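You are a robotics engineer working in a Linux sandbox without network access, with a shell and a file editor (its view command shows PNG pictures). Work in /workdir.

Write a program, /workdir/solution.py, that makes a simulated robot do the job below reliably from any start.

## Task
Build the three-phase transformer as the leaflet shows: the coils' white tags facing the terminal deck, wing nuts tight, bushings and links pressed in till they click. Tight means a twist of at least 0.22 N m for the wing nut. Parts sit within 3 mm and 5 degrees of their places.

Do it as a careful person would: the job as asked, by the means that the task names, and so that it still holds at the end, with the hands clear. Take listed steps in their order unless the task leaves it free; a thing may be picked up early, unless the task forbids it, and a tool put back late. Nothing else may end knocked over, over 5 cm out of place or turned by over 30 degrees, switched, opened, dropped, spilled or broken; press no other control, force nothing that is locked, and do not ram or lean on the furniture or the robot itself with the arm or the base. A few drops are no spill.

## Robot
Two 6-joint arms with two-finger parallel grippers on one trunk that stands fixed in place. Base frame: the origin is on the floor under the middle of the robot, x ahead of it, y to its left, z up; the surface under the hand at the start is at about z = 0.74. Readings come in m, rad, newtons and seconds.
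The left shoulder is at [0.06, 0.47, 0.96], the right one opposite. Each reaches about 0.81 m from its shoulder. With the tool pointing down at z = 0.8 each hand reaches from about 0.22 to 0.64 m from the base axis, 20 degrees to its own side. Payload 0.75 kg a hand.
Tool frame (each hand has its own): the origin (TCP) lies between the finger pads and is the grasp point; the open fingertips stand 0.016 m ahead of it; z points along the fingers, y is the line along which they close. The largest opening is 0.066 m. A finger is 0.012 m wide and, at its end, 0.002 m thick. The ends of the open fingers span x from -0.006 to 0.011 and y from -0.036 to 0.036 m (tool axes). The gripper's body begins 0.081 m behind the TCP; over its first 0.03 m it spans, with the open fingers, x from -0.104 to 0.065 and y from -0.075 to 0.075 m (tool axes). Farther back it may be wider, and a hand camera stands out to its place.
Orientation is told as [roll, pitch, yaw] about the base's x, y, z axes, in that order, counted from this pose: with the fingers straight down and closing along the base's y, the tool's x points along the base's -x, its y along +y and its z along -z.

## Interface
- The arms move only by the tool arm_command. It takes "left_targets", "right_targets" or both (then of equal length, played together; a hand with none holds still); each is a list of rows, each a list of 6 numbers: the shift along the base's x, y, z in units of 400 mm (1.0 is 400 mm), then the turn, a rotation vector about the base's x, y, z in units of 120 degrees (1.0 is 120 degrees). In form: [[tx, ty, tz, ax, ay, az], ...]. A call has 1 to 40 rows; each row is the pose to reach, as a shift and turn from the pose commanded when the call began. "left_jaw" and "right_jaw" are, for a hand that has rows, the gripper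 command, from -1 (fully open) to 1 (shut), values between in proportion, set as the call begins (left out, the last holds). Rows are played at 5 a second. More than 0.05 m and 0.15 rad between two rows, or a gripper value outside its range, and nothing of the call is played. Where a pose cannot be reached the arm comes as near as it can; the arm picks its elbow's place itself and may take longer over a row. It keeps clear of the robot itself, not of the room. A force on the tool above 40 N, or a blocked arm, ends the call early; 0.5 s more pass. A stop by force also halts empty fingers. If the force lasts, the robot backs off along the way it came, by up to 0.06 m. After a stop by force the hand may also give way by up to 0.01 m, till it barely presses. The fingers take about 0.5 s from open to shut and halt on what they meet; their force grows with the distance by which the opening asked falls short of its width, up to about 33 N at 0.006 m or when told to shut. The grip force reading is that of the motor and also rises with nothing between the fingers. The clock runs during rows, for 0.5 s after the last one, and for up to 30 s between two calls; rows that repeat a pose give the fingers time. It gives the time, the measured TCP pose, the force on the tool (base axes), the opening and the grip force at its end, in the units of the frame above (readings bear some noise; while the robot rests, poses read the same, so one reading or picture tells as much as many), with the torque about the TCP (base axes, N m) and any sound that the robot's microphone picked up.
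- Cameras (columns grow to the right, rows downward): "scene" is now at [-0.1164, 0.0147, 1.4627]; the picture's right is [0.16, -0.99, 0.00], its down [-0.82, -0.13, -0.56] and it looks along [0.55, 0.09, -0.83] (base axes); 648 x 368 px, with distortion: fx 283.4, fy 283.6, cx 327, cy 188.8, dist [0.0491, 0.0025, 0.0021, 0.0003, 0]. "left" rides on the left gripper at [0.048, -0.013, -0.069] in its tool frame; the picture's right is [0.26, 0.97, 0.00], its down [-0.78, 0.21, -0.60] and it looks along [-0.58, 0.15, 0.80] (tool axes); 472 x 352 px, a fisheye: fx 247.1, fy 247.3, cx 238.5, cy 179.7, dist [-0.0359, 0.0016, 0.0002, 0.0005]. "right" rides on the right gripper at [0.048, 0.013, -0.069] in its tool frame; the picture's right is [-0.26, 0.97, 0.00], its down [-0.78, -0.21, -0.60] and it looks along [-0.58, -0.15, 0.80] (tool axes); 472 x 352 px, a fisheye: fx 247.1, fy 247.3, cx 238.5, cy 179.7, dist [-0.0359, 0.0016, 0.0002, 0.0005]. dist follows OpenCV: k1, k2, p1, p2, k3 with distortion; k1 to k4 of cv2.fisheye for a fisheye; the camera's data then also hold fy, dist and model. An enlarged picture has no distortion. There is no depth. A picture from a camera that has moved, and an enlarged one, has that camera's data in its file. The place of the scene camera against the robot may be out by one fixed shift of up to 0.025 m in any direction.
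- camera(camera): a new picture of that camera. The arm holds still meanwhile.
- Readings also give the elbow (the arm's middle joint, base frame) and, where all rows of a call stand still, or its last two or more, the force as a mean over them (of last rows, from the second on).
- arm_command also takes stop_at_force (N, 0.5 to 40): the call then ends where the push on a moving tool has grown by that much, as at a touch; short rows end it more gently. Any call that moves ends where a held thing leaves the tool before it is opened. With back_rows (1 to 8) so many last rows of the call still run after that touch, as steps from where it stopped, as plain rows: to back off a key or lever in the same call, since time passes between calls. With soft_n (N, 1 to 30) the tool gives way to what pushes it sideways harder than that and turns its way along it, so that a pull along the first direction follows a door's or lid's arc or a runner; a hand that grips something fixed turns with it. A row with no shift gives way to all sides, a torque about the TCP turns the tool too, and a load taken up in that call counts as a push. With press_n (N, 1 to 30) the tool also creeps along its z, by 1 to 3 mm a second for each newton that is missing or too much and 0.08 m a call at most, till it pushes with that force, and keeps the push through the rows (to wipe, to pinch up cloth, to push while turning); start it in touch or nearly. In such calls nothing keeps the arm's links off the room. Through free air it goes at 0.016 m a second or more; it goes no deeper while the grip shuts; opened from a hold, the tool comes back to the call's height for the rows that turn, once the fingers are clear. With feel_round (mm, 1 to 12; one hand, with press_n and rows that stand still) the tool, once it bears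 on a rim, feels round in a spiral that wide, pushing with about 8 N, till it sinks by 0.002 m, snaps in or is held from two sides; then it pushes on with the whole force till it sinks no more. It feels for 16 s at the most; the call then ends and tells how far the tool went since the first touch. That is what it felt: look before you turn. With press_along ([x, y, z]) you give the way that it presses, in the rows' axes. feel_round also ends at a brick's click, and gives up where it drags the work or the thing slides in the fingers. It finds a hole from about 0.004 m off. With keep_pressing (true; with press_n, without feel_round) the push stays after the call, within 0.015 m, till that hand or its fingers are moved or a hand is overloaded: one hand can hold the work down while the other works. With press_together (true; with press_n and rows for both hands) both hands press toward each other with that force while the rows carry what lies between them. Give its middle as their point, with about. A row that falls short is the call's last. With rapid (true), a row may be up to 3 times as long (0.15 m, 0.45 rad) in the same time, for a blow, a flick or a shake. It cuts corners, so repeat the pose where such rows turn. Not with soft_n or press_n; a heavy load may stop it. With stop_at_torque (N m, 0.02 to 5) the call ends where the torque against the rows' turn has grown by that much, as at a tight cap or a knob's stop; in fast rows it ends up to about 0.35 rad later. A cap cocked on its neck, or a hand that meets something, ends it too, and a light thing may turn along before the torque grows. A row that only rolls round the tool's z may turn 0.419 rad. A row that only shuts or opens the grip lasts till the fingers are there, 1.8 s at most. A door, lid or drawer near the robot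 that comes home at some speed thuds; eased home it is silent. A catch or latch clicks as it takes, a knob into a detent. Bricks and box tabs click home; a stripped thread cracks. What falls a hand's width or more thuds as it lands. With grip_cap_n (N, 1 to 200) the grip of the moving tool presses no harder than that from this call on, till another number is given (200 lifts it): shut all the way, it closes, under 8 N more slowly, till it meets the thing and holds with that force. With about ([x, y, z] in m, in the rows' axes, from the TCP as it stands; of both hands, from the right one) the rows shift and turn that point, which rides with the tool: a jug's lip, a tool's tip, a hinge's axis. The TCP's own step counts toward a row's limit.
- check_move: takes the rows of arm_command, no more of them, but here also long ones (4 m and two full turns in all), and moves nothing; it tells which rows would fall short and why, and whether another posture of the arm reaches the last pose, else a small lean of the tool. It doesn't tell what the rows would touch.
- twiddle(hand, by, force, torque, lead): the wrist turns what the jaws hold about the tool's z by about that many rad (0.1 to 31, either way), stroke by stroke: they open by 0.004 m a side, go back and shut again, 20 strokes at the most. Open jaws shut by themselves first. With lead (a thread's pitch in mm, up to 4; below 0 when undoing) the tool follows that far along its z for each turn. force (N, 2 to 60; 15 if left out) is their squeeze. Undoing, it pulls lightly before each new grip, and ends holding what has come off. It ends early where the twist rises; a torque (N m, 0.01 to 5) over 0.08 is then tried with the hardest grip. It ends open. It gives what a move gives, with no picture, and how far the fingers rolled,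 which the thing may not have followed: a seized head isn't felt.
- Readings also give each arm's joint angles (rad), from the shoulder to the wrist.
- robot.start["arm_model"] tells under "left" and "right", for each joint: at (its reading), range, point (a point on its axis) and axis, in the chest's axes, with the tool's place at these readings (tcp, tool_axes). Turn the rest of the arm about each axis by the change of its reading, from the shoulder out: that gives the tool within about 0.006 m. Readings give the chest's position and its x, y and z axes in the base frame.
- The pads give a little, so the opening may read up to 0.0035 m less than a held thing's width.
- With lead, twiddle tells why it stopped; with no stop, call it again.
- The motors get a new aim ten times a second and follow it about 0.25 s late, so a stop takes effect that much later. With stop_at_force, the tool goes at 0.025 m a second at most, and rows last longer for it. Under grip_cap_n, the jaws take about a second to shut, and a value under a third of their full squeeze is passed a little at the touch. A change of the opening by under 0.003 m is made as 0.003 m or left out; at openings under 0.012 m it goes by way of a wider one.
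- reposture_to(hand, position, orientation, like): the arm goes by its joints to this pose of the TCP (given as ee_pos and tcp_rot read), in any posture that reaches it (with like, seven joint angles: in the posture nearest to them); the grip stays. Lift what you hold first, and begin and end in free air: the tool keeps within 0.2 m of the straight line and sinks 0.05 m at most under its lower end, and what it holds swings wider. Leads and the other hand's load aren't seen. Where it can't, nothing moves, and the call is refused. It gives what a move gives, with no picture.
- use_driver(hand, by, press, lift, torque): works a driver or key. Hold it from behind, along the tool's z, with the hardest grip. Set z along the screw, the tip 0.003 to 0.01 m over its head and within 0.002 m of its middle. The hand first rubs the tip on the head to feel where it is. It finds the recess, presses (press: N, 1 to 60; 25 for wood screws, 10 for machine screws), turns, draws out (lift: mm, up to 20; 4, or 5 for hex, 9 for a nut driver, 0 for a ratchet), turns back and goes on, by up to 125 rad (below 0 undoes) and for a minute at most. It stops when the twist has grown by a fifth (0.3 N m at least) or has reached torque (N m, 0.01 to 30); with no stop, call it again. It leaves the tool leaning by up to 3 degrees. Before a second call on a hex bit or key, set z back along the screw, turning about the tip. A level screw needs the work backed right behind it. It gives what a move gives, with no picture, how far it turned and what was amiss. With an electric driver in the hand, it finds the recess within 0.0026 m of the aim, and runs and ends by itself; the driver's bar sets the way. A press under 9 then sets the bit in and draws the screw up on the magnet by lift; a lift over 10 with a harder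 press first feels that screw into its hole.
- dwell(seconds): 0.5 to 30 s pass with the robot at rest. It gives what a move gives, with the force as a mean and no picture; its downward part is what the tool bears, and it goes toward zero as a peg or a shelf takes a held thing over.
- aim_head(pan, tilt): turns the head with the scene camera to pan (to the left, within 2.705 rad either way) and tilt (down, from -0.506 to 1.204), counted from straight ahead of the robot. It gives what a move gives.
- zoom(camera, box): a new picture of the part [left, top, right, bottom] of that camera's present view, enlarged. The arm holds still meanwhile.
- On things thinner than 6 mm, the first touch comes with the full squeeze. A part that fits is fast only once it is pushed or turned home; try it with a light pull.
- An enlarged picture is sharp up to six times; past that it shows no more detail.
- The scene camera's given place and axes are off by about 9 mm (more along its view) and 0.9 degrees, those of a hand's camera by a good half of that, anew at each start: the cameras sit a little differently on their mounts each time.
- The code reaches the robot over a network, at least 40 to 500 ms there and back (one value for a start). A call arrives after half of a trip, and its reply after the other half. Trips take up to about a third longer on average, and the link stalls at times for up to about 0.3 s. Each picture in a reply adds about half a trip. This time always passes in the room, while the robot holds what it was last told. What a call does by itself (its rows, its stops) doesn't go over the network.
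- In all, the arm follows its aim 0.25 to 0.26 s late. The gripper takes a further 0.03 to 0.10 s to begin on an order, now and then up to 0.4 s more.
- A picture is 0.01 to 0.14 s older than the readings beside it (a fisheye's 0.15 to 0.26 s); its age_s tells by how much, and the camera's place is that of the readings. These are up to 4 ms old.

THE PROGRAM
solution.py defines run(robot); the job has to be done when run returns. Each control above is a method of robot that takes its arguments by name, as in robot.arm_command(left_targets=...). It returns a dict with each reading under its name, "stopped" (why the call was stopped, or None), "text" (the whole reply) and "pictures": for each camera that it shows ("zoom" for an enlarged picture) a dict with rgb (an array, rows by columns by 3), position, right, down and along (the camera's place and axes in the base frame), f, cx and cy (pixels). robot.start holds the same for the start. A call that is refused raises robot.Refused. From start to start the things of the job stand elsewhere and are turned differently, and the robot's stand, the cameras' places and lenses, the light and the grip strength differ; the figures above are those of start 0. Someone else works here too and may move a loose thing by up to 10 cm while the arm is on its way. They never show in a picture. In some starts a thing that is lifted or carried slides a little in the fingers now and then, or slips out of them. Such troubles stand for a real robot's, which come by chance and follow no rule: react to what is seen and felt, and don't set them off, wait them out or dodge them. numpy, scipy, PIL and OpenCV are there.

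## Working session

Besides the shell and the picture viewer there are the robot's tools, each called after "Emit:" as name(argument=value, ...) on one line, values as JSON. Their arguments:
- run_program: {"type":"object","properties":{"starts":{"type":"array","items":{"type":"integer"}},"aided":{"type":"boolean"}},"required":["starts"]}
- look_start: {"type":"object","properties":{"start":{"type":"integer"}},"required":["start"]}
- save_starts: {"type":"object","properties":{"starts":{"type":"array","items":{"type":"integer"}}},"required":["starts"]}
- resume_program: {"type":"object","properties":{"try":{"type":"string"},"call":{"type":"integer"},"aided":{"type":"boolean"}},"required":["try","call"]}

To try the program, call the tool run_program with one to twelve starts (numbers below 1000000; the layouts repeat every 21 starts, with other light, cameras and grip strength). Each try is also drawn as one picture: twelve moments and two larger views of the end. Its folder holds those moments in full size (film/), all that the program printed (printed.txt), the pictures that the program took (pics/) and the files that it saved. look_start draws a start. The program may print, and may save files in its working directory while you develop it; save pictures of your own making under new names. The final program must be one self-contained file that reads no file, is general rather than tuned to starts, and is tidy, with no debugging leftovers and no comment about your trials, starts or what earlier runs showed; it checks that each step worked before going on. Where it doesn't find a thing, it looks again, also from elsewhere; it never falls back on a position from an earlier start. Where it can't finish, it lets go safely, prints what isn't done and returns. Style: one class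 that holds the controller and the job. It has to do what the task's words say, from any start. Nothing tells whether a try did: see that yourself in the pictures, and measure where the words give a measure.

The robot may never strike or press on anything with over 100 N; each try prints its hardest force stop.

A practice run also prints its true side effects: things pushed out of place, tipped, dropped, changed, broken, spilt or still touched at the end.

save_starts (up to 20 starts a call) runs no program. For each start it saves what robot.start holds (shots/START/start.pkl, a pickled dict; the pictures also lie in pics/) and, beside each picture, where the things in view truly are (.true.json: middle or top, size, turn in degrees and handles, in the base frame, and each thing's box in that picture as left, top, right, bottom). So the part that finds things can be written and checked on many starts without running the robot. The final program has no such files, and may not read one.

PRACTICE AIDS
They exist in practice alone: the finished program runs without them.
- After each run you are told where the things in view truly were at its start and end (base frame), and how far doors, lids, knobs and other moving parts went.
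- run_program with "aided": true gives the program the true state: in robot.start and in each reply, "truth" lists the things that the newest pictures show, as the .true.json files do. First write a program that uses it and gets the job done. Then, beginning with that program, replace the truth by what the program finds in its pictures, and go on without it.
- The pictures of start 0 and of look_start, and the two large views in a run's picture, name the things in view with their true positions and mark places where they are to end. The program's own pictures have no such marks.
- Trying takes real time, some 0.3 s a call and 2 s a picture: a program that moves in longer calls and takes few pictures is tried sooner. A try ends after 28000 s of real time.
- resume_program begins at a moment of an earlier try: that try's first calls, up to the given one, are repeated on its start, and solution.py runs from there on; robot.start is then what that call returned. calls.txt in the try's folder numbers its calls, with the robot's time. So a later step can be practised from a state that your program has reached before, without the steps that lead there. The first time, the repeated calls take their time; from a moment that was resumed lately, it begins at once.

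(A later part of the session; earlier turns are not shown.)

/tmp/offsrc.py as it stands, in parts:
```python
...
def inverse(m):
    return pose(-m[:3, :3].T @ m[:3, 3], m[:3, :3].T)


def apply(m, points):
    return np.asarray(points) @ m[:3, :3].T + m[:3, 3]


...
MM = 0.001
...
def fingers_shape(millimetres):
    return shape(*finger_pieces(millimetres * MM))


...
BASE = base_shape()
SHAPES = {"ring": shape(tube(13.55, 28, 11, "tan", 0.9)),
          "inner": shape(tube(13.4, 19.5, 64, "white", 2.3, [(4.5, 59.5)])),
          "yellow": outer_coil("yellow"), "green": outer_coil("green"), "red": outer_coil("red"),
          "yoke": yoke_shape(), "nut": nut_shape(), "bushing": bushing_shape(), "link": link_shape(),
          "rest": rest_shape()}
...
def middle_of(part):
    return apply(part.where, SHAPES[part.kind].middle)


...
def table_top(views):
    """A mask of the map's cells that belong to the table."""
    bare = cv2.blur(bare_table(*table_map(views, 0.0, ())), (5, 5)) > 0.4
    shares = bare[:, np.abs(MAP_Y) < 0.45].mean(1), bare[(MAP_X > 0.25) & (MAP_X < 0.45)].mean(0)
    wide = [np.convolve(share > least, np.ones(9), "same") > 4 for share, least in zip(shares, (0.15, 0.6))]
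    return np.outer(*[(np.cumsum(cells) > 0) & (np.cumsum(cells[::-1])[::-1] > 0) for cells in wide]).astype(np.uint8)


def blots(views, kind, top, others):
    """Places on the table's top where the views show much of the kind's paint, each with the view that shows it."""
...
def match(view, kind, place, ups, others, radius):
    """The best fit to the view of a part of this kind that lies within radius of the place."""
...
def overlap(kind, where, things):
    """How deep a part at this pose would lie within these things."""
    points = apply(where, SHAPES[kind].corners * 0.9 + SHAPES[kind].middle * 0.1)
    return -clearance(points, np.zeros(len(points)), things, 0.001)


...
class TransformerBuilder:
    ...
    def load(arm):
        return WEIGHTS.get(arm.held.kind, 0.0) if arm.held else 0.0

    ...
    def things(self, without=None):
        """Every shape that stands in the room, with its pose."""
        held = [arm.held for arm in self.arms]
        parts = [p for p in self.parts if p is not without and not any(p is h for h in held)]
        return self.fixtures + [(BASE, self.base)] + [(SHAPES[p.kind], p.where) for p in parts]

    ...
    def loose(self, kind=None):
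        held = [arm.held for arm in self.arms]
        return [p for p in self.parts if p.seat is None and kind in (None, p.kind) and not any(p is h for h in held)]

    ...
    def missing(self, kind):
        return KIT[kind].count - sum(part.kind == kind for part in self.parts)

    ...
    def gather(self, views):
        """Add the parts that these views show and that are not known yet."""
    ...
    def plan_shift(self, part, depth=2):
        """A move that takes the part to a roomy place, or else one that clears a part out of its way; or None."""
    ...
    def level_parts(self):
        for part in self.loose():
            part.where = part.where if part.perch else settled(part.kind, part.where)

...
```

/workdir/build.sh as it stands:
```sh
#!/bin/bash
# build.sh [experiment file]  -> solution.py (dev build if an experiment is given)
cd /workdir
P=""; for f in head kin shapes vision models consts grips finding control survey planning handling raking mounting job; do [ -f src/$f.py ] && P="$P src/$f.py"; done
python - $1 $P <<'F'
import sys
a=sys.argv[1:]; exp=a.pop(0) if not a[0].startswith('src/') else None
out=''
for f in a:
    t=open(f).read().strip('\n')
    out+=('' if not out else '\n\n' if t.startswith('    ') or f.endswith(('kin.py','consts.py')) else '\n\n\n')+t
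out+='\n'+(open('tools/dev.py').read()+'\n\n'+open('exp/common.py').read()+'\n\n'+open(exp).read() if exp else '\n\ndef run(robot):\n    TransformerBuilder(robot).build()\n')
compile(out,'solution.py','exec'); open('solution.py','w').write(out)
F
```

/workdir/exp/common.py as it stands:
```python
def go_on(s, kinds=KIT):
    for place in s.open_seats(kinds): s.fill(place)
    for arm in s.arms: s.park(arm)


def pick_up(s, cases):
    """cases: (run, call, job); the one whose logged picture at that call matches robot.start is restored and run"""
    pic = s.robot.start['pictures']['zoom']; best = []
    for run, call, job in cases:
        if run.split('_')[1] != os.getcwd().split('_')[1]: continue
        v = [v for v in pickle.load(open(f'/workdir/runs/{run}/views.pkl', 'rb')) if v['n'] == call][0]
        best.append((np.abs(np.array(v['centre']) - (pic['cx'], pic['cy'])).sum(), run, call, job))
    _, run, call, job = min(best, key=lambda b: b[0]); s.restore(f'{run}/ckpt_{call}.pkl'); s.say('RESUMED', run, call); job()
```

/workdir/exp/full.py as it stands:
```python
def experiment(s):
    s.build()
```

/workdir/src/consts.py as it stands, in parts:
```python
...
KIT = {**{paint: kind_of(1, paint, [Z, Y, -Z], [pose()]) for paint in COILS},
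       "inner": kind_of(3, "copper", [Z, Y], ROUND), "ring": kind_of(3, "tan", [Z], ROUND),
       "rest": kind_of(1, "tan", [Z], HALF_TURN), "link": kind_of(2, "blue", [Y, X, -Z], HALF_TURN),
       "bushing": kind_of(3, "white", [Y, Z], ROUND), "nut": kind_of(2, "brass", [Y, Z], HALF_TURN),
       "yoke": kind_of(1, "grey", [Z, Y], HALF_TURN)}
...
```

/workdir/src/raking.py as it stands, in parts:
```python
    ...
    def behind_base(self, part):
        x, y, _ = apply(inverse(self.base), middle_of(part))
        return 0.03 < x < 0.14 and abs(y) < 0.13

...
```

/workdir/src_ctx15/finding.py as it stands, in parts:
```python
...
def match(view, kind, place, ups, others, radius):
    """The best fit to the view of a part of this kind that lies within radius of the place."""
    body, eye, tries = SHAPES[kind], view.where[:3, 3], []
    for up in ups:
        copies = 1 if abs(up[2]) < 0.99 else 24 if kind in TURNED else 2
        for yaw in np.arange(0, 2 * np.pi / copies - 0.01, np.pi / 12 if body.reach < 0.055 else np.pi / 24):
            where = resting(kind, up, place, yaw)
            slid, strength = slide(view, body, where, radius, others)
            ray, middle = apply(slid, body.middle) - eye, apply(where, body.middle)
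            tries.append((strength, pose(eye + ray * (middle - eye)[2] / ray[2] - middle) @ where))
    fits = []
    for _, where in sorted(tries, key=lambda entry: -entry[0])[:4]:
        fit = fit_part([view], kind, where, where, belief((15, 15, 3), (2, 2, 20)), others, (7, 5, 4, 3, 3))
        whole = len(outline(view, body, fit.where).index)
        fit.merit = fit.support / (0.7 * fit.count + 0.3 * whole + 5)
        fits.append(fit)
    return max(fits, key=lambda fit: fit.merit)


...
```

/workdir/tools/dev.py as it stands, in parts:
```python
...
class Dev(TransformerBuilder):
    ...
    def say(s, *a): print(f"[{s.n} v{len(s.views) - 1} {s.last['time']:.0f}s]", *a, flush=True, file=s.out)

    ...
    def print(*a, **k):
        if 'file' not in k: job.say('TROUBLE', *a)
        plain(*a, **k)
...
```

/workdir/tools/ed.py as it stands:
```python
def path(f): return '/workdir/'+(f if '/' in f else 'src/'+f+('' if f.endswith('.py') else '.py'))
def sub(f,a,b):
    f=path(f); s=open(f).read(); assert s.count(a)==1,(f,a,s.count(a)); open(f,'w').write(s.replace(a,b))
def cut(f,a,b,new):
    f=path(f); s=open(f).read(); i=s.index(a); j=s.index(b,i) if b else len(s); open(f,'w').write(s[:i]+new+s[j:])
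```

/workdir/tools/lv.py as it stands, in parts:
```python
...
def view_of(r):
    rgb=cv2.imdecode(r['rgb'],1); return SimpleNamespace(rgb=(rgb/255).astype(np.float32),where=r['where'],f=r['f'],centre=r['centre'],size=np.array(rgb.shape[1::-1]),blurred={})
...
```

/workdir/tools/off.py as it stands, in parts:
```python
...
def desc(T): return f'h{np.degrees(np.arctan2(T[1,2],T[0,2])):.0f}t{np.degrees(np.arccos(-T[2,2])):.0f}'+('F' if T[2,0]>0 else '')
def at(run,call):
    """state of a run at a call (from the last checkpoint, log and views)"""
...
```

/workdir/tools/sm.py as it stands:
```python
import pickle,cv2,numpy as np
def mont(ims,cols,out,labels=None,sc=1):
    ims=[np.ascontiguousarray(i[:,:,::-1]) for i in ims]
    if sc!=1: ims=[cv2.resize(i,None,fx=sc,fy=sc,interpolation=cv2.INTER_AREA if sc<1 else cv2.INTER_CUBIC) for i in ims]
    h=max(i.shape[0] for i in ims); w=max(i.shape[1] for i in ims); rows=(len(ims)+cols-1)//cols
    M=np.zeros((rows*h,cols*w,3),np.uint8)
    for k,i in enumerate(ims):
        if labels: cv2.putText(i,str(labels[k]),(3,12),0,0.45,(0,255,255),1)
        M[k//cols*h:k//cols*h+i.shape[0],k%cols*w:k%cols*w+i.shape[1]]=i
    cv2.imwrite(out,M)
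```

```bash
cd /workdir/tools && sed -n 214,240p ../runs/037_start53/say.txt | cut -c1-170; cat lv.py; grep -n "views" dev.py ../exp/common.py | cut -c1-220; ls ../runs/037_start53 ../runs/037_start74 | tr '\n' ' '
```

```text
[308 v128 986s]   RAKE nut 4.2 [620.  49. 748.] h-59t43F h-126t47F [ -1. 150.   0.]
[309 v128 1023s]        rake [52. -6. 54.] err [1.1 1.  2.4] [ 2. -2. -6.] F [-6.  3.  1.] w 23.0
[310 v128 1025s]        rake [52. -6. 26.] err [5.2 5.7 1.1] [-4. -5. 13.] F [11. -4. -3.] w 23.0
[311 v129 1025s]    part nut 0.39/12 [-2.5 -4.6  0.3] [ 9.3 -6.5  1.2]
[312 v129 1026s]        rake [52. -6. 26.] err [4.4 6.7 0.1] [ 2.  3. 17.] F [-6.  5.  2.] w 23.0
[312 v129 1026s]      glide True err [3.9 6.8 0.1] [ 2.  3. 17.] F [-6.  5.  2.] w 23.0
[313 v129 1027s]        rake [52. -6. 26.] err [3.6 5.8 0.4] [-1.  3.  8.] F [-2.  3.  2.] w 23.0
[315 v131 1027s]      glide True err [3.  4.  0.7] [-2.  1.  8.] F [-2.  3.  2.] w 23.0
[316 v131 1029s]        rake [52. -6. 26.] err [ 3.4  6.9 -2.9] [ 8.  6. 10.] F [4. 2. 2.] w 23.0
[316 v131 1029s]      glide True err [ 3.3  6.8 -2.7] [ 8.  6. 10.] F [4. 2. 2.] w 23.0
[317 v131 1030s]        rake [52. -6. 19.] err [4.3 3.2 6.7] [ -4. -11.   3.] F [-9.  8.  7.] w 23.0
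[318 v131 1032s]        rake [56. -3. 71.] err [-10.2 -11.8  -8. ] [  3.  14. -14.] F [ 1. -0. -4.] w 23.0
[318 v131 1032s]      glide True err [ -9.2 -12.1  -8.1] [  3.  14. -14.] F [ 1. -0. -4.] w 23.0
[319 v131 1033s]        rake [ 46. -15.  71.] err [-0.2  0.1  0.8] [ 1. -1. -2.] F [ 0. -0. -3.] w 23.0
[321 v133 1033s]      glide True err [-0.7 -1.8  1.3] [-1. -2. -2.] F [ 0. -0. -3.] w 23.0
[324 v135 1041s]    load True 0.5 8 [-0.2 -0.   0.2] [ 0.1 -0.2  0.1]
[326 v136 1051s]    load True 0.46 8 [ 0.4 -0.1 -0.4] [0.  0.4 0. ]
[327 v136 1053s]      glide True err [-1.2 -1.1  1.1] [-2.  4.  3.] F [-2.  0.  2.] w 23.0
[328 v136 1055s]      glide True err [-2.1 -0.6 -0.1] [-1.  4.  1.] F [-2. -1.  0.] w 23.0
[330 v136 1058s]      glide True err [-1.2 -1.2  0.1] [-2.  7.  2.] F [-1.  0. -3.] w 41.0
[331 v137 1058s]    part bushing 0.72/152 [-2.1 -0.4  0.6] [-0.5 -0.  -0. ]
[340 v145 1069s] SURVEY missing []
[340 v145 1069s] LEFT behind []
[340 v145 1069s] real 2303
"""logged views: for r,v in views_of(run_glob, kind)"""
from off import *
import glob
def view_of(r):
    rgb=cv2.imdecode(r['rgb'],1); return SimpleNamespace(rgb=(rgb/255).astype(np.float32),where=r['where'],f=r['f'],centre=r['centre'],size=np.array(rgb.shape[1::-1]),blurred={})
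def others_of(r,kind,near):
    P=r['parts']; me=min((p for p in P if p['kind']==kind),key=lambda p:np.linalg.norm(p['where'][:3,3]-near[:3,3]),default=None)
    return me,[(BASE,r['base'],0.001)]+[(SHAPES[p['kind']],p['where'],0.001) for p in P if p is not me]+[(fingers_shape(round(o/MM)),t,0.001) for o,t in zip(r['openings'],r['tools'])]
def views_of(pat,kinds):
    for d in sorted(glob.glob(f'/workdir/runs/{pat}/views.pkl')):
        for i,r in enumerate(pickle.load(open(d,'rb'))):
            if r['fits'] and r['fits'][0][0] in kinds and len({f[0] for f in r['fits']})==1: yield d.split('/')[-2],i,r
dev.py:11:def refine(views, body, *a, **k):
dev.py:12:    r = _refine(views, body, *a, **k)
dev.py:13:    for v in views:
dev.py:21:        s.out = open('say.txt', 'w'); s.n = 0; s.log = []; s.views = []; s.last = robot.start; s.t0 = time.time()
dev.py:34:    def say(s, *a): print(f"[{s.n} v{len(s.views) - 1} {s.last['time']:.0f}s]", *a, flush=True, file=s.out)
dev.py:51:        s.say('   load', ok, round(max(f[2] for f in s.views[-1]['fits']), 2), len(s.views[-1]['fits']), (m[:3] * 1000).round(1), np.degrees(m[3:]).round(1)); return ok
dev.py:54:        b = super().sight_seat(arm, place); f = s.views[-1]['fits'][-1]; m = offset(f[1], s.base, apply(s.base @ place.where, (0, 0, place.mouth)))
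dev.py:98:        ok = super().sight_nut(arm, nut, pivot); s.say('    nut', ok, round(max(f[2] for f in s.views[-1]['fits']), 2), 'yaw', round(np.degrees(np.arctan2(nut.where[1, 0], nut.where[0, 0]))) % 180, 'z', round((
dev.py:114:        s.say('INSPECT', place.kind, ok, round(max(f[2] for f in s.views[-1]['fits']), 2), (m[:3] * 1000).round(1), np.degrees(m[3:]).round(1), s.true_of(place.kind, apply(home, SHAPES[place.kind].middle))); r
dev.py:123:        n = len(s.views); super().search(kinds)
dev.py:124:        if len(s.views) > n: s.say('SEARCH', len(s.views) - n, 'missing', [k for k in KIT if s.missing(k)])
dev.py:141:        s.views.append(dict(n=s.n, camera=camera, rgb=cv2.imencode('.png', (np.clip(view.rgb, 0, 1) * 255).astype(np.uint8))[1], where=view.where, f=view.f, centre=view.centre,
dev.py:144:        view.fits = s.views[-1]['fits'] = []
dev.py:152:        state = {k: v for k, v in vars(s).items() if k not in ('robot', 'troubles', 'log', 'views', 'last', 'out', 'n', 'truth')}
dev.py:160:        pickle.dump(s.log, open('log.pkl', 'wb')); pickle.dump(s.views, open('views.pkl', 'wb')); s.say('real', round(time.time() - s.t0))
../exp/common.py:11:        v = [v for v in pickle.load(open(f'/workdir/runs/{run}/views.pkl', 'rb')) if v['n'] == call][0]
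../runs/037_start53: calls.txt ckpt_113.pkl ckpt_132.pkl ckpt_148.pkl ckpt_164.pkl ckpt_180.pkl ckpt_193.pkl ckpt_199.pkl ckpt_221.pkl ckpt_241.pkl ckpt_257.pkl ckpt_285.pkl ckpt_292.pkl ckpt_308.pkl ckpt_58.pkl ckpt_75.pkl film film.png log.pkl pics printed.txt say.txt solution.py views.pkl  ../runs/037_start74: calls.txt ckpt_105.pkl ckpt_114.pkl ckpt_58.pkl ckpt_75.pkl film film.png log.pkl pics printed.txt say.txt solution.py views.pkl 
```

```bash
cd /workdir/tools && cat > s5.py <<'E'
from lv import *
for run in ('037_start53','037_start74'):
    V=pickle.load(open(f'/workdir/runs/{run}/views.pkl','rb'))
    last=V[-8:]; r=last[0]; print(run,[v['n'] for v in last],[v['camera'] for v in last], [p['kind'] for p in r['parts']].count('nut'))
    s=at(run,max(int(f.split('_')[-1][:-4]) for f in glob.glob(f'/workdir/runs/{run}/ckpt_*')))
    s.parts=[SimpleNamespace(kind=p['kind'],where=p['where'],seat=None,perch=None) for p in r['parts']]
    print([(p.kind,(middle_of(p)*1000).round()) for p in s.parts if p.kind=='nut'])
    views=[view_of(v) for v in last]
    others=[(b,w,0.001) for b,w in s.things()[len(s.fixtures):]]+[(*f,0.0) for f in s.fixtures]
    for rank,(place,view) in enumerate(blots(views,'nut',s.top,others)[:13]):
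        for ups in (KIT['nut'].ups[:1],KIT['nut'].ups[1:]):
            f=match(view,'nut',place,ups,others,0.012); print(rank,(middle_of(f)*1000).round(),'%.2f %.2f %d'%(f.merit,f.score,f.count),'ov %.1f'%(1000*overlap('nut',f.where,others)),end=' | ')
        print()
E
python s5.py; sed -n 1,123p ../src/vision.py | head -5
```

```text
037_start53 [333, 334, 335, 336, 337, 338, 339, 340] ['scene', 'scene', 'scene', 'scene', 'scene', 'scene', 'scene', 'scene'] 2
[('nut', array([ 393., -255.,  748.])), ('nut', array([424., 231., 751.]))]
0 [623.  46. 748.] 0.50 0.74 47 ov -1.0 | 0 [635.  47. 751.] 0.45 0.66 48 ov -1.0 | 
1 [ 714. -582.  748.] 0.36 0.38 108 ov -1.0 | 1 [ 717. -576.  751.] 0.43 0.45 113 ov -1.0 | 
2 [236. 634. 748.] 0.28 0.29 109 ov -1.0 | 2 [237. 628. 751.] 0.27 0.28 112 ov -1.0 | 
3 [ 445. -326.  748.] 0.32 0.35 93 ov 2.1 | 3 [ 446. -334.  751.] 0.30 0.33 87 ov 1.1 | 
4 [ 705. -195.  748.] 0.12 0.14 80 ov 8.1 | 4 [ 700. -198.  751.] 0.13 0.14 114 ov -1.0 | 
037_start74 [136, 137, 138, 139, 140, 141, 142, 143] ['scene', 'scene', 'scene', 'scene', 'scene', 'scene', 'scene', 'scene'] 2
[('nut', array([ 393., -256.,  748.])), ('nut', array([613., 223., 748.]))]
0 [622.  45. 748.] 0.53 0.81 46 ov -1.0 | 0 [619.  42. 751.] 0.38 0.66 36 ov -1.0 | 
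1 [ 701. -578.  748.] 0.26 0.28 103 ov -1.0 | 1 [ 712. -559.  751.] 0.29 0.30 104 ov -1.0 | 
2 [214. 618. 748.] 0.42 0.56 59 ov -1.0 | 2 [215. 625. 751.] 0.33 0.43 60 ov -1.0 | 
3 [ 444. -283.  748.] 0.42 0.45 105 ov 1.8 | 3 [ 442. -280.  751.] 0.39 0.42 95 ov 1.5 | 
4 [ 826. -217.  748.] 0.14 0.18 70 ov -1.0 | 4 [ 829. -223.  751.] 0.15 0.16 110 ov -1.0 | 
5 [ 889. -223.  748.] 0.14 0.21 29 ov -1.0 | 5 [ 881. -232.  751.] 0.14 0.15 66 ov -1.0 | 
6 [ 700. -194.  748.] 0.15 0.15 105 ov -0.6 | 6 [ 700. -199.  751.] 0.17 0.18 110 ov -1.0 | 
7 [ 788. -205.  748.] 0.13 0.17 56 ov 0.9 | 7 [ 777. -218.  751.] 0.15 0.16 114 ov -1.0 | 
8 [ 826. -217.  748.] 0.14 0.18 70 ov -1.0 | 8 [ 806. -223.  751.] 0.15 0.16 114 ov -1.0 | 
9 [613. 212. 748.] 0.36 0.56 44 ov 5.7 | 9 [604. 218. 751.] 0.29 0.32 95 ov 4.2 | 
10 [ 584. -552.  748.] 0.15 0.16 108 ov -1.0 | 10 [ 591. -560.  751.] 0.16 0.16 105 ov -1.0 | 
# ---------------------------------------------------------------- matching shapes to pictures

TABLE_COLOUR = np.array([0.72, 0.88, 1.10])
# For each paint: its tint, how far that scatters, and the share of it that gloss may leave.
TINTS = {"grey": (-0.01, -0.09, 0.1, 0.3), "steel": (0.0, -0.04, 0.12, 0.3), "white": (0.02, 0.02, 0.1, 0.0),
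```

```bash
cd /workdir/tools && cat > s5.py <<'E'
from lv import *
ims=[]
for run in ('037_start53','037_start74','036_start32'):
    V=pickle.load(open(f'/workdir/runs/{run}/views.pkl','rb'))
    s=at(run,58)
    for i,r in enumerate(V):
        if r['camera']!='scene' and r['fits'] and r['fits'][0][0]=='nut' and sum(p['kind']=='nut' for p in r['parts'])==1 and r['n']<400:
            view=view_of(r)
            others=[(BASE,r['base'],0.001)]+[(SHAPES[p['kind']],p['where'],0.001) for p in r['parts'] if p['kind']!='bushing' or p['where'][2,3]<0.76]+[(fingers_shape(round(o/MM)),t,0.001) for o,t in zip(r['openings'],r['tools'])]+[(SHAPES[h[0]],t@h[1],0.002) for h,t in zip(r['held'],r['tools']) if h]+[(*f,0.0) for f in s.fixtures]
            print(run,i,r['n'],view.size,end=': ')
            for rank,(place,view) in enumerate(blots([view],'nut',s.top,others)[:4]):
                f=max((match(view,'nut',place,[u],others,0.012) for u in KIT['nut'].ups),key=lambda f:f.merit); print((middle_of(f)*1000).round()[:2],'%.2f %.2f %d'%(f.merit,f.score,f.count),'ov %.1f'%(1000*overlap('nut',f.where,others)),end=' | ')
            print(flush=True)
E
python s5.py | cut -c1-250
```

```text
037_start53 56 131 [472 472]: [620.  46.] 0.63 0.71 89 ov -1.0 | [612. 214.] 0.35 0.50 54 ov 3.5 | [638. 232.] 0.19 0.47 21 ov 2.5 | 
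037_start53 63 147 [472 472]: [618.  48.] 0.58 0.74 64 ov 0.0 | [611. 214.] 0.40 0.55 52 ov 3.3 | [552. 212.] 0.24 0.26 86 ov 4.3 | [658. 187.] 0.35 0.75 27 ov -1.0 | 
037_start53 65 154 [472 472]: [612. 216.] 0.46 0.67 46 ov 3.1 | [526. 230.] 0.25 0.32 69 ov 2.6 | 
037_start53 80 179 [472 472]: [619.  48.] 0.61 0.69 87 ov -1.0 | [750.  90.] 0.00 0.00 0 ov 15.2 | [794.  72.] 0.00 0.00 0 ov 15.2 | [606. 220.] 0.42 0.46 92 ov 3.4 | 
037_start53 83 192 [472 472]: [622.  47.] 0.78 0.84 97 ov -1.0 | [613. 218.] 0.46 0.68 49 ov 3.6 | 
037_start53 85 198 [472 472]: [622.  48.] 0.79 0.84 102 ov -1.0 | [614. 214.] 0.43 0.73 40 ov 2.3 | 
037_start53 90 211 [472 472]: [614. 226.] 0.42 0.63 49 ov 2.9 | [525. 229.] 0.27 0.33 75 ov 3.7 | 
037_start53 118 284 [472 472]: [620.  48.] 0.80 0.85 100 ov -1.0 | 
037_start53 120 291 [472 472]: [619.  48.] 0.55 0.67 73 ov -1.0 | 
037_start53 127 307 [472 472]: [620.  49.] 0.58 0.81 54 ov -1.0 | [429. 218.] 0.38 0.43 33 ov 3.0 | 
037_start53 134 323 [472 472]: [750. 100.] 0.00 0.00 0 ov 15.2 | [621.  45.] 0.47 0.93 30 ov -1.0 | [898. 130.] 0.00 0.00 0 ov 8.4 | [866. 152.] 0.00 0.00 0 ov 15.2 | 
037_start74 39 104 [472 472]: [621.  45.] 0.46 0.81 35 ov -1.0 | [620. 200.] 0.31 0.42 55 ov 3.7 | 
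037_start74 43 113 [472 472]: [621.  45.] 0.78 0.86 89 ov -1.0 | [619. 195.] 0.46 0.52 86 ov 3.6 | 
037_start74 46 126 [472 472]: [634.  48.] 0.42 0.77 35 ov -1.0 | [613. 223.] 0.46 0.70 47 ov 2.4 | 
036_start32 39 104 [472 472]: [620.  47.] 0.69 0.75 98 ov -1.0 | [601. 212.] 0.48 0.61 31 ov 1.7 | 
036_start32 50 132 [472 472]: [620.  70.] 0.75 0.80 102 ov -1.0 | [756.  94.] 0.00 0.00 0 ov 15.2 | [898. 150.] 0.00 0.00 0 ov 8.5 | [806.  80.] 0.00 0.00 0 ov 15.2 | 
036_start32 61 159 [472 472]: [622.  73.] 0.64 0.80 70 ov -1.0 | 
036_start32 66 173 [472 472]: [620.  74.] 0.64 0.71 92 ov -1.0 | [616. 229.] 0.45 0.73 42 ov 3.5 | [522. 211.] 0.24 0.27 85 ov 3.4 | 
036_start32 69 184 [472 472]: [619.  74.] 0.59 0.79 60 ov -1.0 | 
036_start32 74 200 [472 472]: [620.  74.] 0.68 0.75 94 ov -1.0 | [607. 213.] 0.42 0.49 78 ov 3.3 | [521. 215.] 0.26 0.29 81 ov 4.8 | 
036_start32 81 216 [472 472]: [614.  75.] 0.41 0.86 26 ov -0.5 | [616. 232.] 0.46 0.88 32 ov 3.5 | 
```

```bash
cd /workdir/tools && grep -l "surveys.pkl" *.py; for f in $(grep -l "surveys.pkl" *.py); do echo "== $f"; cat $f | cut -c1-240; done | head -70
```

```text
tt.py
== tt.py
from off import *
def view_of(r):
    rgb=cv2.imdecode(r['rgb'],1); return SimpleNamespace(rgb=(rgb/255).astype(np.float32),where=r['where'],f=r['f'],centre=r['centre'],size=np.array(rgb.shape[1::-1]),blurred={})
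S=pickle.load(open('/workdir/v/surveys.pkl','rb')); ims=[]; labs=[]
for k in sorted(S):
    views=[view_of(r) for r in S[k][:8]]; top=table_top(views); col=np.ascontiguousarray((np.clip(table_map(views,0.0,())[0],0,1)*255).astype(np.uint8))
    cv2.drawContours(col,cv2.findContours(top,cv2.RETR_EXTERNAL,cv2.CHAIN_APPROX_SIMPLE)[0],-1,(255,0,0),3); ims.append(col); labs.append(str(k))
mont(ims,4,'../v/t0.png',labs,0.48)
```

```bash
cd /workdir/tools && cat > s6.py <<'E'
from off import *
import glob
seen=set()
for d in sorted(glob.glob('/workdir/runs/0[23]*_start*/'),reverse=True):
    k=int(d.split('start')[-1][:-1]); ck=sorted(int(f.split('_')[-1][:-4]) for f in glob.glob(d+'ckpt_*'))
    if k in seen or not ck or ck[0]>110: continue
    seen.add(k)
    try: st=pickle.load(open(d+f'ckpt_{ck[0]}.pkl','rb'))
    except Exception as e: continue
    P=st['parts']; out=[]
    for p in P:
        ov=overlap(p.kind,p.where,[(BASE,st['base'])]+[(SHAPES[o.kind],o.where) for o in P if o is not p]+st['fixtures'])
        if ov>0: out.append(f'{p.kind} {ov*1000:.1f}')
    if out: print(k,k%21,out)
print(len(seen))
E
python s6.py
```

```text
13 13 ['link 0.0']
6 6 ['ring 0.3', 'ring 0.2', 'ring 0.3', 'inner 0.6', 'inner 1.1', 'inner 0.8', 'green 0.8', 'yellow 0.7', 'red 0.8']
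1 1 ['rest 1.8', 'link 2.2']
4 4 ['link 0.6']
34
```

```bash
cd /workdir/tools && cat > e_.py <<'E'
from ed import *
sub('finding','''        fit.merit = fit.support / (0.7 * fit.count + 0.3 * whole + 5)
''','''        fit.merit = fit.support / (0.7 * fit.count + 0.3 * whole + 5) - 45 * max(overlap(kind, fit.where, others), 0)
''')
E
python e_.py; cat > s7.py <<'E'
from lv import *
for d in sys.argv[1:]:
    d=f'/workdir/runs/{d}/'; V=pickle.load(open(d+'views.pkl','rb'))
    i=next(i for i in range(len(V)-7) if all(v['camera']=='scene' for v in V[i:i+8]) and (i+8==len(V) or V[i+8]['camera']!='scene')); views=[view_of(r) for r in V[i:i+8]]
    n=min(int(f.split('_')[-1][:-4]) for f in glob.glob(d+'ckpt_*')); s=at(d.split('/')[-2],n); old=s.parts; s.parts=[]; s.top=table_top(views); s.phantoms=[]
    _seek=seek; log=[]
    def seek2(*a):
        r=_seek(*a); log.extend((f.kind,round(f.merit,2)) for f in r); return r
    s.gather.__func__.__globals__['seek']=seek2; s.gather(views); s.gather.__func__.__globals__['seek']=_seek
    far=[(p.kind,(middle_of(p)*1000).round()) for p in s.parts if min([np.linalg.norm(middle_of(p)-middle_of(o)) for o in old if o.kind==p.kind]+[1])>0.008]
    print(d.split('/')[-2],'missing',[k for k in KIT if s.missing(k)],'new',far,'weak',[e for e in log if e[1]<0.66],flush=True)
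E
ls -d ../runs/*_start1 ../runs/*_start4 ../runs/*_start25 | tr '\n' ' '; (python s7.py 026_start1 032_start11 > /tmp/a.txt 2>&1 & python s7.py 032_start25 032_start13 > /tmp/b.txt 2>&1; wait); cat /tmp/a.txt /tmp/b.txt | cut -c1-300
```

```text
../runs/002_start1 ../runs/008_start1 ../runs/008_start4 ../runs/012_start1 ../runs/022_start1 ../runs/022_start4 ../runs/023_start4 ../runs/025_start4 ../runs/026_start1 ../runs/031_start25 ../runs/032_start25 026_start1 missing ['link'] new [] weak [('ring', np.float64(0.65)), ('ring', np.float64(0.63)), ('ring', np.float64(0.6)), ('rest', np.float64(0.53)), ('link', np.float64(0.61)), ('link', np.float64(0.5)), ('rest', np.float64(0.53))]
032_start11 missing [] new [] weak [('ring', np.float64(0.65)), ('rest', np.float64(0.59)), ('nut', np.float64(0.54)), ('rest', np.float64(0.59)), ('nut', np.float64(0.54))]
032_start25 missing [] new [] weak [('green', np.float64(0.65)), ('ring', np.float64(0.64)), ('ring', np.float64(0.63)), ('ring', np.float64(0.61)), ('rest', np.float64(0.58)), ('rest', np.float64(0.58))]
032_start13 missing [] new [] weak [('yellow', np.float64(0.62)), ('red', np.float64(0.57)), ('ring', np.float64(0.64)), ('ring', np.float64(0.64)), ('rest', np.float64(0.6)), ('link', np.float64(0.54)), ('bushing', np.float64(0.63)), ('red', np.float64(0.57)), ('rest', np.float64(0.6)), ('link', np
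```

```bash
cd /workdir/tools && cat > e_.py <<'E'
from ed import *
sub('finding','''        fit.merit = fit.support / (0.7 * fit.count + 0.3 * whole + 5) - 45 * max(overlap(kind, fit.where, others), 0)
''','''        fit.merit = fit.support / (0.7 * fit.count + 0.3 * whole + 5)
        fit.merit -= 45 * max(overlap(kind, fit.where, others), 0) if kind == "nut" else 0
''')
E
python e_.py; cat > s8.py <<'E'
from off import *
for run,call in (('037_start61',None),('037_start82',None)):
    print(run); import subprocess
    print(subprocess.run(f"grep -n 'MOVE\\|RAKE\\|TROUBLE' /workdir/runs/{run}/say.txt | cut -c1-150 | head -14; ls /workdir/runs/{run} | grep ckpt | tr '\\n' ' '",shell=True,capture_output=True,text=True).stdout)
E
(python s7.py 026_start1 > /tmp/a.txt 2>&1 & python s8.py; wait); cat /tmp/a.txt | cut -c1-300
```

```text
037_start61
3:[92 v35 266s] MOVE red left slide hook 1.4 [633. 139. 768.] h-30t30 [-75. 130.   0.] w8
17:[123 v38 343s] TROUBLE look round red
18:[124 v39 343s] MOVE inner left slide hook 7.1 [649.  19. 772.] h-50t45 [ 0. 60.  0.] w32
30:[145 v42 406s] TROUBLE look round inner
31:[146 v43 406s] MOVE inner left rough 7.4 [649.  44. 760.] h-38t42F h22t42F [429. -54. 760.] w20 a12 M12.5/12.2
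37:[153 v45 448s] TROUBLE inner: the grip is not sound
41:[197 v63 572s] MOVE inner right slide rake 6.4 [645.  19. 760.] h42t44 [ 0. 12.  0.] w24
55:[219 v70 677s] MOVE inner right slide rake 6.7 [645.  19. 760.] h55t49F [ 0. 12.  0.] w24
64:[231 v75 733s]   RAKE inner 6.6 [644.  18. 760.] h57t48F h100t52 [ 0. 12.  0.]
84:[249 v80 785s]   RAKE inner 6.3 [645.  19. 760.] h54t48F h98t52 [ 0. 12.  0.]
102:[271 v89 843s]   RAKE inner 6.4 [645.  19. 760.] h56t48F h99t52 [ 0. 12.  0.]
118:[288 v96 892s]   RAKE inner 6.7 [645.  19. 760.] h52t48F h98t45 [ 0. 24.  0.]
126:[296 v98 939s]   RAKE inner 6.1 [645.  19. 760.] h56t50F h98t55 [ 0. 12.  0.]
144:[315 v103 993s]   RAKE inner 6.2 [646.  18. 760.] h57t48F h98t53 [ 0. 12.  0.]
ckpt_124.pkl ckpt_146.pkl ckpt_197.pkl ckpt_219.pkl ckpt_231.pkl ckpt_249.pkl ckpt_271.pkl ckpt_288.pkl ckpt_296.pkl ckpt_315.pkl ckpt_336.pkl ckpt_359.pkl ckpt_378.pkl ckpt_390.pkl ckpt_402.pkl ckpt_416.pkl ckpt_432.pkl ckpt_452.pkl ckpt_472.pkl ckpt_489.pkl ckpt_507.pkl ckpt_525.pkl ckpt_543.pkl ckpt_595.pkl ckpt_596.pkl ckpt_624.pkl ckpt_641.pkl ckpt_670.pkl ckpt_698.pkl ckpt_714.pkl ckpt_730.pkl ckpt_92.pkl 
037_start82
2:[59 v25 113s] MOVE red left rough 0.9 [633. 139. 768.] h-55t67 h-115t67 [320.  20. 740.] w57 a0 M11.6/12.2
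9:[67 v27 162s] TROUBLE red: the part slipped out of the fingers
12:[78 v35 172s] MOVE red left slide hook 1.6 [628. 128. 768.] h-30t20 [-34. 126.   0.] w40
14:[81 v36 211s] TROUBLE look round red
15:[82 v37 211s] MOVE inner left slide hook 7.1 [648.  18. 772.] h-50t45 [ 0. 60.  0.] w32
26:[103 v40 271s] TROUBLE look round inner
ckpt_59.pkl ckpt_78.pkl ckpt_82.pkl 
026_start1 missing [] new [] weak [('ring', np.float64(0.65)), ('ring', np.float64(0.63)), ('ring', np.float64(0.6)), ('rest', np.float64(0.53)), ('link', np.float64(0.61)), ('link', np.float64(0.5)), ('rest', np.float64(0.53)), ('link', np.float64(0.51))]
```

```bash
cd /workdir/tools && cat > s9.py <<'E'
from off import *
for a in sys.argv[1:]:
    run,n=a.split(':'); s=at(run,int(n)); s.level_parts()
    for p in s.loose():
        if s.behind_base(p) and p.kind!='bushing':
            t=time.process_time(); print(a,p.kind,(apply(inverse(s.base),middle_of(p))*1000).round(),p.where[:3,2].round(2),end=' ')
            m=s.plan_shift(p)
            print('%.0fs'%(time.process_time()-t),m and (m.part.kind,m.arm.hand,getattr(m,'way','lift'),round(m.cost,1),desc(m.take),(apply(inverse(s.base),m.take[:3,3])*1000).round(),round(m.width*1000),None if m.stroke is None else (m.stroke*1000).round()),flush=True)
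E
(python s9.py 037_start61:146 037_start61:124 > /tmp/a.txt 2>&1 & python s9.py 037_start61:197 036_start40:58 > /tmp/b.txt 2>&1; wait); cat /tmp/a.txt /tmp/b.txt | cut -c1-300; sed -n 15,32p ../runs/037_start82/say.txt | cut -c1-150
```

```text
037_start61:146 inner [74. 80. 19.] [-0.09  1.    0.  ] 77s ('inner', 'left', 'rake', np.float64(4.3), 'h-57t56', array([75., 60., 79.]), 24, array([ 1., 84.,  0.]))
037_start61:124 inner [74. 55. 32.] [0. 0. 1.] 110s ('inner', 'left', 'rake', np.float64(3.2), 'h-53t49', array([ 70.,  64., 107.]), 24, array([  1., 114.,   0.]))
037_start61:197 inner [70. 54. 19.] [-0.36 -0.93 -0.  ] 112s ('inner', 'left', 'rake', np.float64(4.2), 'h-59t61', array([75., 65., 85.]), 24, array([  1., 114.,   0.]))
Traceback (most recent call last):
  File "/workdir/tools/s9.py", line 3, in <module>
    run,n=a.split(':'); s=at(run,int(n)); s.level_parts()
                          ~~^^^^^^^^^^^^
  File "/workdir/tools/off.py", line 17, in at
    import glob; d=f'/workdir/runs/{run}/'; n=max(k for k in (int(f.split('_')[-1][:-4]) for f in glob.glob(d+'ckpt_*')) if k<=call)
                                              ~~~^^^^^^^^^^^^^^^^^^^^^^^^^^^^^^^^^^^^^^^^^^^^^^^^^^^^^^^^^^^^^^^^^^^^^^^^^^^^^^^^^^^
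ValueError: max() iterable argument is empty
[82 v37 211s] MOVE inner left slide hook 7.1 [648.  18. 772.] h-50t45 [ 0. 60.  0.] w32
[85 v38 250s]    part inner 0.79/153 [-1.6 -1.6 -1.1] [ 0.7 -0.3  0. ]
[86 v38 252s]      glide True err [-0.2  0.3  0.2] [ 4. -3. -1.] F [-6.  4.  2.] w 31.9
[87 v39 252s]    part inner 0.75/141 [-0.1  0.7  0.3] [0.1 0.2 0. ]
[88 v39 254s]      glide True err [0.1 0.3 0.8] [-1. -1. -6.] F [-7.  5.  1.] w 31.9
[89 v39 255s]      glide True err [ 0.4  0.3 -0.7] [-2.  3. -1.] F [-6.  5.  1.] w 31.9
[92 v39 259s]        push 0.0 [-0.6 17.  -1.8] [-4.  0.  4.] F [ 8. -6. -3.] w 32.2
[96 v39 263s]        push 0.0 [ 0.5 52.3 -3. ] [-0.  4. 10.] F [ 8. -3. -3.] w 31.9
[101 v39 269s]      glide True err [-1.   1.6 -3.4] [4. 5. 3.] F [ 3. -2. -3.] w 31.9
[102 v39 271s]      glide True err [ 0.1 -2.2  2.6] [-1. -0. -4.] F [ 6. -3. -2.] w 31.9
[103 v40 271s]    part inner 0.19/152 [  0.3 -12.2   0.8] [ 0.1 -3.3 -0.1]
[103 v40 271s] TROUBLE look round inner
[113 v49 293s] SURVEY missing []
[113 v49 293s] LEFT behind [('inner', array([650.,  53., 759.]))]
[113 v49 293s] real 917
```

```bash
cd /workdir && ./build.sh exp/full.py && python -c "import ast;ast.parse(open('solution.py').read())"
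```

```text
(no output)
```

Emit:
run_program(starts=[95,103,56,60])

```text
start 95: the program ran to its end; ended at 4178 s after 1794 calls; force stops 2, the hardest at 48 N; side effects: none; picture: runs/038_start95/film.png
truly, at the start (base frame, m): end ring middle [0.54, 0.207, 0.745], turned -93.0 degrees; inner coil middle [0.351, 0.1, 0.772], turned 173.0 degrees; yellow outer coil middle [0.632, 0.209, 0.768], turned -176.0 degrees; end ring middle [0.702, 0.351, 0.745], turned -131.0 degrees; inner coil middle [0.341, -0.014, 0.772], turned -80.0 degrees; green outer coil middle [0.589, 0.409, 0.768], turned 89.0 degrees; end ring middle [0.273, 0.185, 0.745], turned -171.0 degrees; inner coil middle [0.418, 0.49, 0.772], turned 98.0 degrees; red outer coil middle [0.465, 0.336, 0.768], turned -51.0 degrees; top yoke middle [0.314, -0.293, 0.75], turned -97.0 degrees; plug-in bushing middle [0.55, -0.239, 0.753], turned 126.0 degrees; plug-in bushing middle [0.48, -0.177, 0.753], turned 80.0 degrees; plug-in bushing middle [0.49, -0.436, 0.753], turned 176.0 degrees; wing nut middle [0.621, 0.037, 0.748], turned 56.0 degrees; star link middle [0.419, 0.049, 0.747], turned 114.0 degrees; wing nut middle [0.388, -0.262, 0.748], turned -93.0 degrees
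truly, at the end (base frame, m): end ring middle [0.319, -0.188, 0.756], turned -94.0 degrees; inner coil middle [0.569, 0.088, 0.817], turned -56.0 degrees; yellow outer coil middle [0.569, 0.088, 0.813], turned -90.0 degrees; end ring middle [0.57, 0.088, 0.779], turned 124.0 degrees; inner coil middle [0.57, -0.048, 0.806], turned 153.0 degrees; green outer coil middle [0.214, 0.075, 0.768], turned 129.0 degrees; end ring middle [0.57, 0.019, 0.779], turned -53.0 degrees; inner coil middle [0.57, 0.02, 0.817], turned -154.0 degrees; red outer coil middle [0.57, -0.047, 0.802], turned -85.0 degrees; top yoke middle [0.319, -0.293, 0.75], turned -101.0 degrees; plug-in bushing middle [0.506, 0.02, 0.789], turned 166.0 degrees; plug-in bushing middle [0.506, -0.048, 0.789], turned 165.0 degrees; plug-in bushing middle [0.506, 0.088, 0.789], turned -177.0 degrees; wing nut middle [0.632, 0.153, 0.747], turned 142.0 degrees; star link middle [0.472, -0.014, 0.78], turned 90.0 degrees; wing nut middle [0.388, -0.262, 0.748], turned -93.0 degrees
nut: the part is not where it was thought to be
nut: the part is not where it was thought to be
ring: the part is not where it was thought to be
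ring: the part is not where it was thought to be
ring: the part is not where it was thought to be
ring: the part is not where it was thought to be
inner: the part does not sit right
inner: no part is within reach
inner: the part is not where it was thought to be
inner: no part is within reach
green: the hand did not rise
green: the part does not sit right
green: the hand did not rise
green: no part is within reach
red: the part does not sit right
red: no part is within reach
red: no part is within reach
red: no part is within reach
yoke: no part is within reach
yoke: no part is within reach
yoke: no part is within reach
yoke: no part is within reach
Not done: ring, inner, green, red, yoke, nut, nut

start 103: the program ran to its end; ended at 5230 s after 2164 calls; force stops 1, the hardest at 45 N; side effects: none; picture: runs/038_start103/film.png
truly, at the start (base frame, m): end ring middle [0.517, 0.188, 0.745], turned 161.0 degrees; inner coil middle [0.642, 0.024, 0.772], turned 161.0 degrees; yellow outer coil middle [0.588, 0.433, 0.768], turned -39.0 degrees; end ring middle [0.357, 0.453, 0.745], turned 38.0 degrees; inner coil middle [0.421, 0.008, 0.772], turned -33.0 degrees; green outer coil middle [0.644, 0.301, 0.768], turned -102.0 degrees; end ring middle [0.348, 0.143, 0.745], turned -41.0 degrees; inner coil middle [0.49, 0.289, 0.772], turned 110.0 degrees; red outer coil middle [0.623, 0.144, 0.768], turned -88.0 degrees; top yoke middle [0.754, -0.327, 0.75], turned 164.0 degrees; plug-in bushing middle [0.366, -0.084, 0.753], turned 163.0 degrees; plug-in bushing middle [0.32, -0.182, 0.753], turned -116.0 degrees; plug-in bushing middle [0.412, -0.503, 0.753], turned -178.0 degrees; wing nut middle [0.557, -0.258, 0.748], turned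 -19.0 degrees; star link middle [0.639, -0.324, 0.747], turned 88.0 degrees; wing nut middle [0.586, -0.193, 0.748], turned 104.0 degrees
truly, at the end (base frame, m): end ring middle [0.57, -0.098, 0.779], turned -94.0 degrees; inner coil middle [0.571, -0.098, 0.817], turned 168.0 degrees; yellow outer coil middle [0.57, 0.037, 0.813], turned -89.0 degrees; end ring middle [0.57, 0.038, 0.779], turned -128.0 degrees; inner coil middle [0.57, -0.031, 0.817], turned -123.0 degrees; green outer coil middle [0.57, -0.031, 0.813], turned -90.0 degrees; end ring middle [0.57, -0.031, 0.779], turned -71.0 degrees; inner coil middle [0.57, 0.038, 0.817], turned 9.0 degrees; red outer coil middle [0.57, -0.098, 0.813], turned -93.0 degrees; top yoke middle [0.57, -0.031, 0.862], turned -90.0 degrees; plug-in bushing middle [0.506, -0.098, 0.789], turned 154.0 degrees; plug-in bushing middle [0.506, -0.03, 0.789], turned 159.0 degrees; plug-in bushing middle [0.506, 0.038, 0.789], turned -163.0 degrees; wing nut middle [0.57, 0.038, 0.884], turned 85.0 degrees; star link middle [0.472, 0.004, 0.78], turned 91.0 degrees; wing nut middle [0.57, -0.098, 0.884], turned 172.0 degrees
inner: the part is not where it was thought to be
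The transformer is built.

start 56: the program ran to its end; ended at 25 s after 17 calls; force stops 0; side effects: none; picture: runs/038_start56/film.png
truly, at the start (base frame, m): end ring middle [0.355, 0.118, 0.745], turned 44.0 degrees; inner coil middle [0.481, 0.104, 0.772], turned -75.0 degrees; yellow outer coil middle [0.496, 0.27, 0.768], turned 132.0 degrees; end ring middle [0.359, -0.001, 0.745], turned 115.0 degrees; inner coil middle [0.515, 0.173, 0.772], turned -104.0 degrees; green outer coil middle [0.747, 0.281, 0.768], turned -125.0 degrees; end ring middle [0.296, 0.262, 0.745], turned 11.0 degrees; inner coil middle [0.626, 0.183, 0.772], turned -166.0 degrees; red outer coil middle [0.635, -0.067, 0.768], turned -149.0 degrees; top yoke middle [0.6, -0.393, 0.75], turned 20.0 degrees; plug-in bushing middle [0.365, -0.446, 0.753], turned 37.0 degrees; plug-in bushing middle [0.637, -0.178, 0.753], turned -67.0 degrees; plug-in bushing middle [0.604, -0.306, 0.753], turned 114.0 degrees; wing nut middle [0.377, -0.108, 0.748], turned -4.0 degrees; star link middle [0.379, -0.229, 0.747], turned 9.0 degrees; wing nut middle [0.366, -0.286, 0.748], turned -147.0 degrees
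truly, at the end (base frame, m): end ring middle [0.355, 0.118, 0.745], turned 44.0 degrees; inner coil middle [0.481, 0.104, 0.772], turned -75.0 degrees; yellow outer coil middle [0.496, 0.27, 0.768], turned 132.0 degrees; end ring middle [0.359, -0.001, 0.745], turned 115.0 degrees; inner coil middle [0.515, 0.173, 0.772], turned -104.0 degrees; green outer coil middle [0.747, 0.281, 0.768], turned -125.0 degrees; end ring middle [0.296, 0.262, 0.745], turned 11.0 degrees; inner coil middle [0.626, 0.183, 0.772], turned -166.0 degrees; red outer coil middle [0.635, -0.067, 0.768], turned -149.0 degrees; top yoke middle [0.6, -0.393, 0.75], turned 20.0 degrees; plug-in bushing middle [0.365, -0.446, 0.753], turned 37.0 degrees; plug-in bushing middle [0.637, -0.178, 0.753], turned -67.0 degrees; plug-in bushing middle [0.604, -0.306, 0.753], turned 114.0 degrees; wing nut middle [0.377, -0.108, 0.748], turned -4.0 degrees; star link middle [0.379, -0.229, 0.747], turned 9.0 degrees; wing nut middle [0.366, -0.286, 0.748], turned -147.0 degrees
Stopped: the base was not found
Not done: ring, ring, ring, inner, inner, inner, green, yellow, red, yoke, nut, nut, bushing, bushing, bushing, link, link

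start 60: the program ran to its end; ended at 2744 s after 1500 calls; force stops 4, the hardest at 48 N; side effects: none; picture: runs/038_start60/film.png
truly, at the start (base frame, m): end ring middle [0.39, 0.021, 0.745], turned 91.0 degrees; inner coil middle [0.467, 0.403, 0.772], turned 60.0 degrees; yellow outer coil middle [0.586, 0.195, 0.768], turned 115.0 degrees; end ring middle [0.299, 0.276, 0.745], turned -79.0 degrees; inner coil middle [0.695, 0.272, 0.772], turned 71.0 degrees; green outer coil middle [0.778, 0.357, 0.768], turned 44.0 degrees; end ring middle [0.553, 0.39, 0.745], turned -66.0 degrees; inner coil middle [0.367, 0.13, 0.772], turned 121.0 degrees; red outer coil middle [0.641, -0.02, 0.768], turned 88.0 degrees; top yoke middle [0.532, -0.325, 0.75], turned 92.0 degrees; plug-in bushing middle [0.6, -0.321, 0.753], turned 69.0 degrees; plug-in bushing middle [0.368, -0.088, 0.753], turned -4.0 degrees; plug-in bushing middle [0.587, -0.469, 0.753], turned -11.0 degrees; wing nut middle [0.295, -0.211, 0.748], turned 98.0 degrees; star link middle [0.426, -0.24, 0.747], turned -47.0 degrees; wing nut middle [0.666, -0.381, 0.748], turned 3.0 degrees
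truly, at the end (base frame, m): end ring middle [0.57, -0.08, 0.779], turned 92.0 degrees; inner coil middle [0.57, -0.012, 0.817], turned -100.0 degrees; yellow outer coil middle [0.571, -0.013, 0.813], turned -89.0 degrees; end ring middle [0.571, -0.012, 0.779], turned 26.0 degrees; inner coil middle [0.57, -0.148, 0.817], turned -35.0 degrees; green outer coil middle [0.569, -0.08, 0.813], turned -89.0 degrees; end ring middle [0.57, -0.148, 0.779], turned -126.0 degrees; inner coil middle [0.569, -0.08, 0.817], turned 35.0 degrees; red outer coil middle [0.571, -0.149, 0.813], turned -91.0 degrees; top yoke middle [0.569, -0.08, 0.862], turned -90.0 degrees; plug-in bushing middle [0.506, -0.012, 0.789], turned -180.0 degrees; plug-in bushing middle [0.506, -0.148, 0.789], turned 150.0 degrees; plug-in bushing middle [0.506, -0.08, 0.789], turned 134.0 degrees; wing nut middle [0.57, -0.012, 0.884], turned 76.0 degrees; star link middle [0.472, -0.114, 0.78], turned 91.0 degrees; wing nut middle [0.57, -0.148, 0.884], turned 26.0 degrees
red: the part does not sit right
yoke: the part slipped out of the fingers
nut: the part slipped out of the fingers
The transformer is built.
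```

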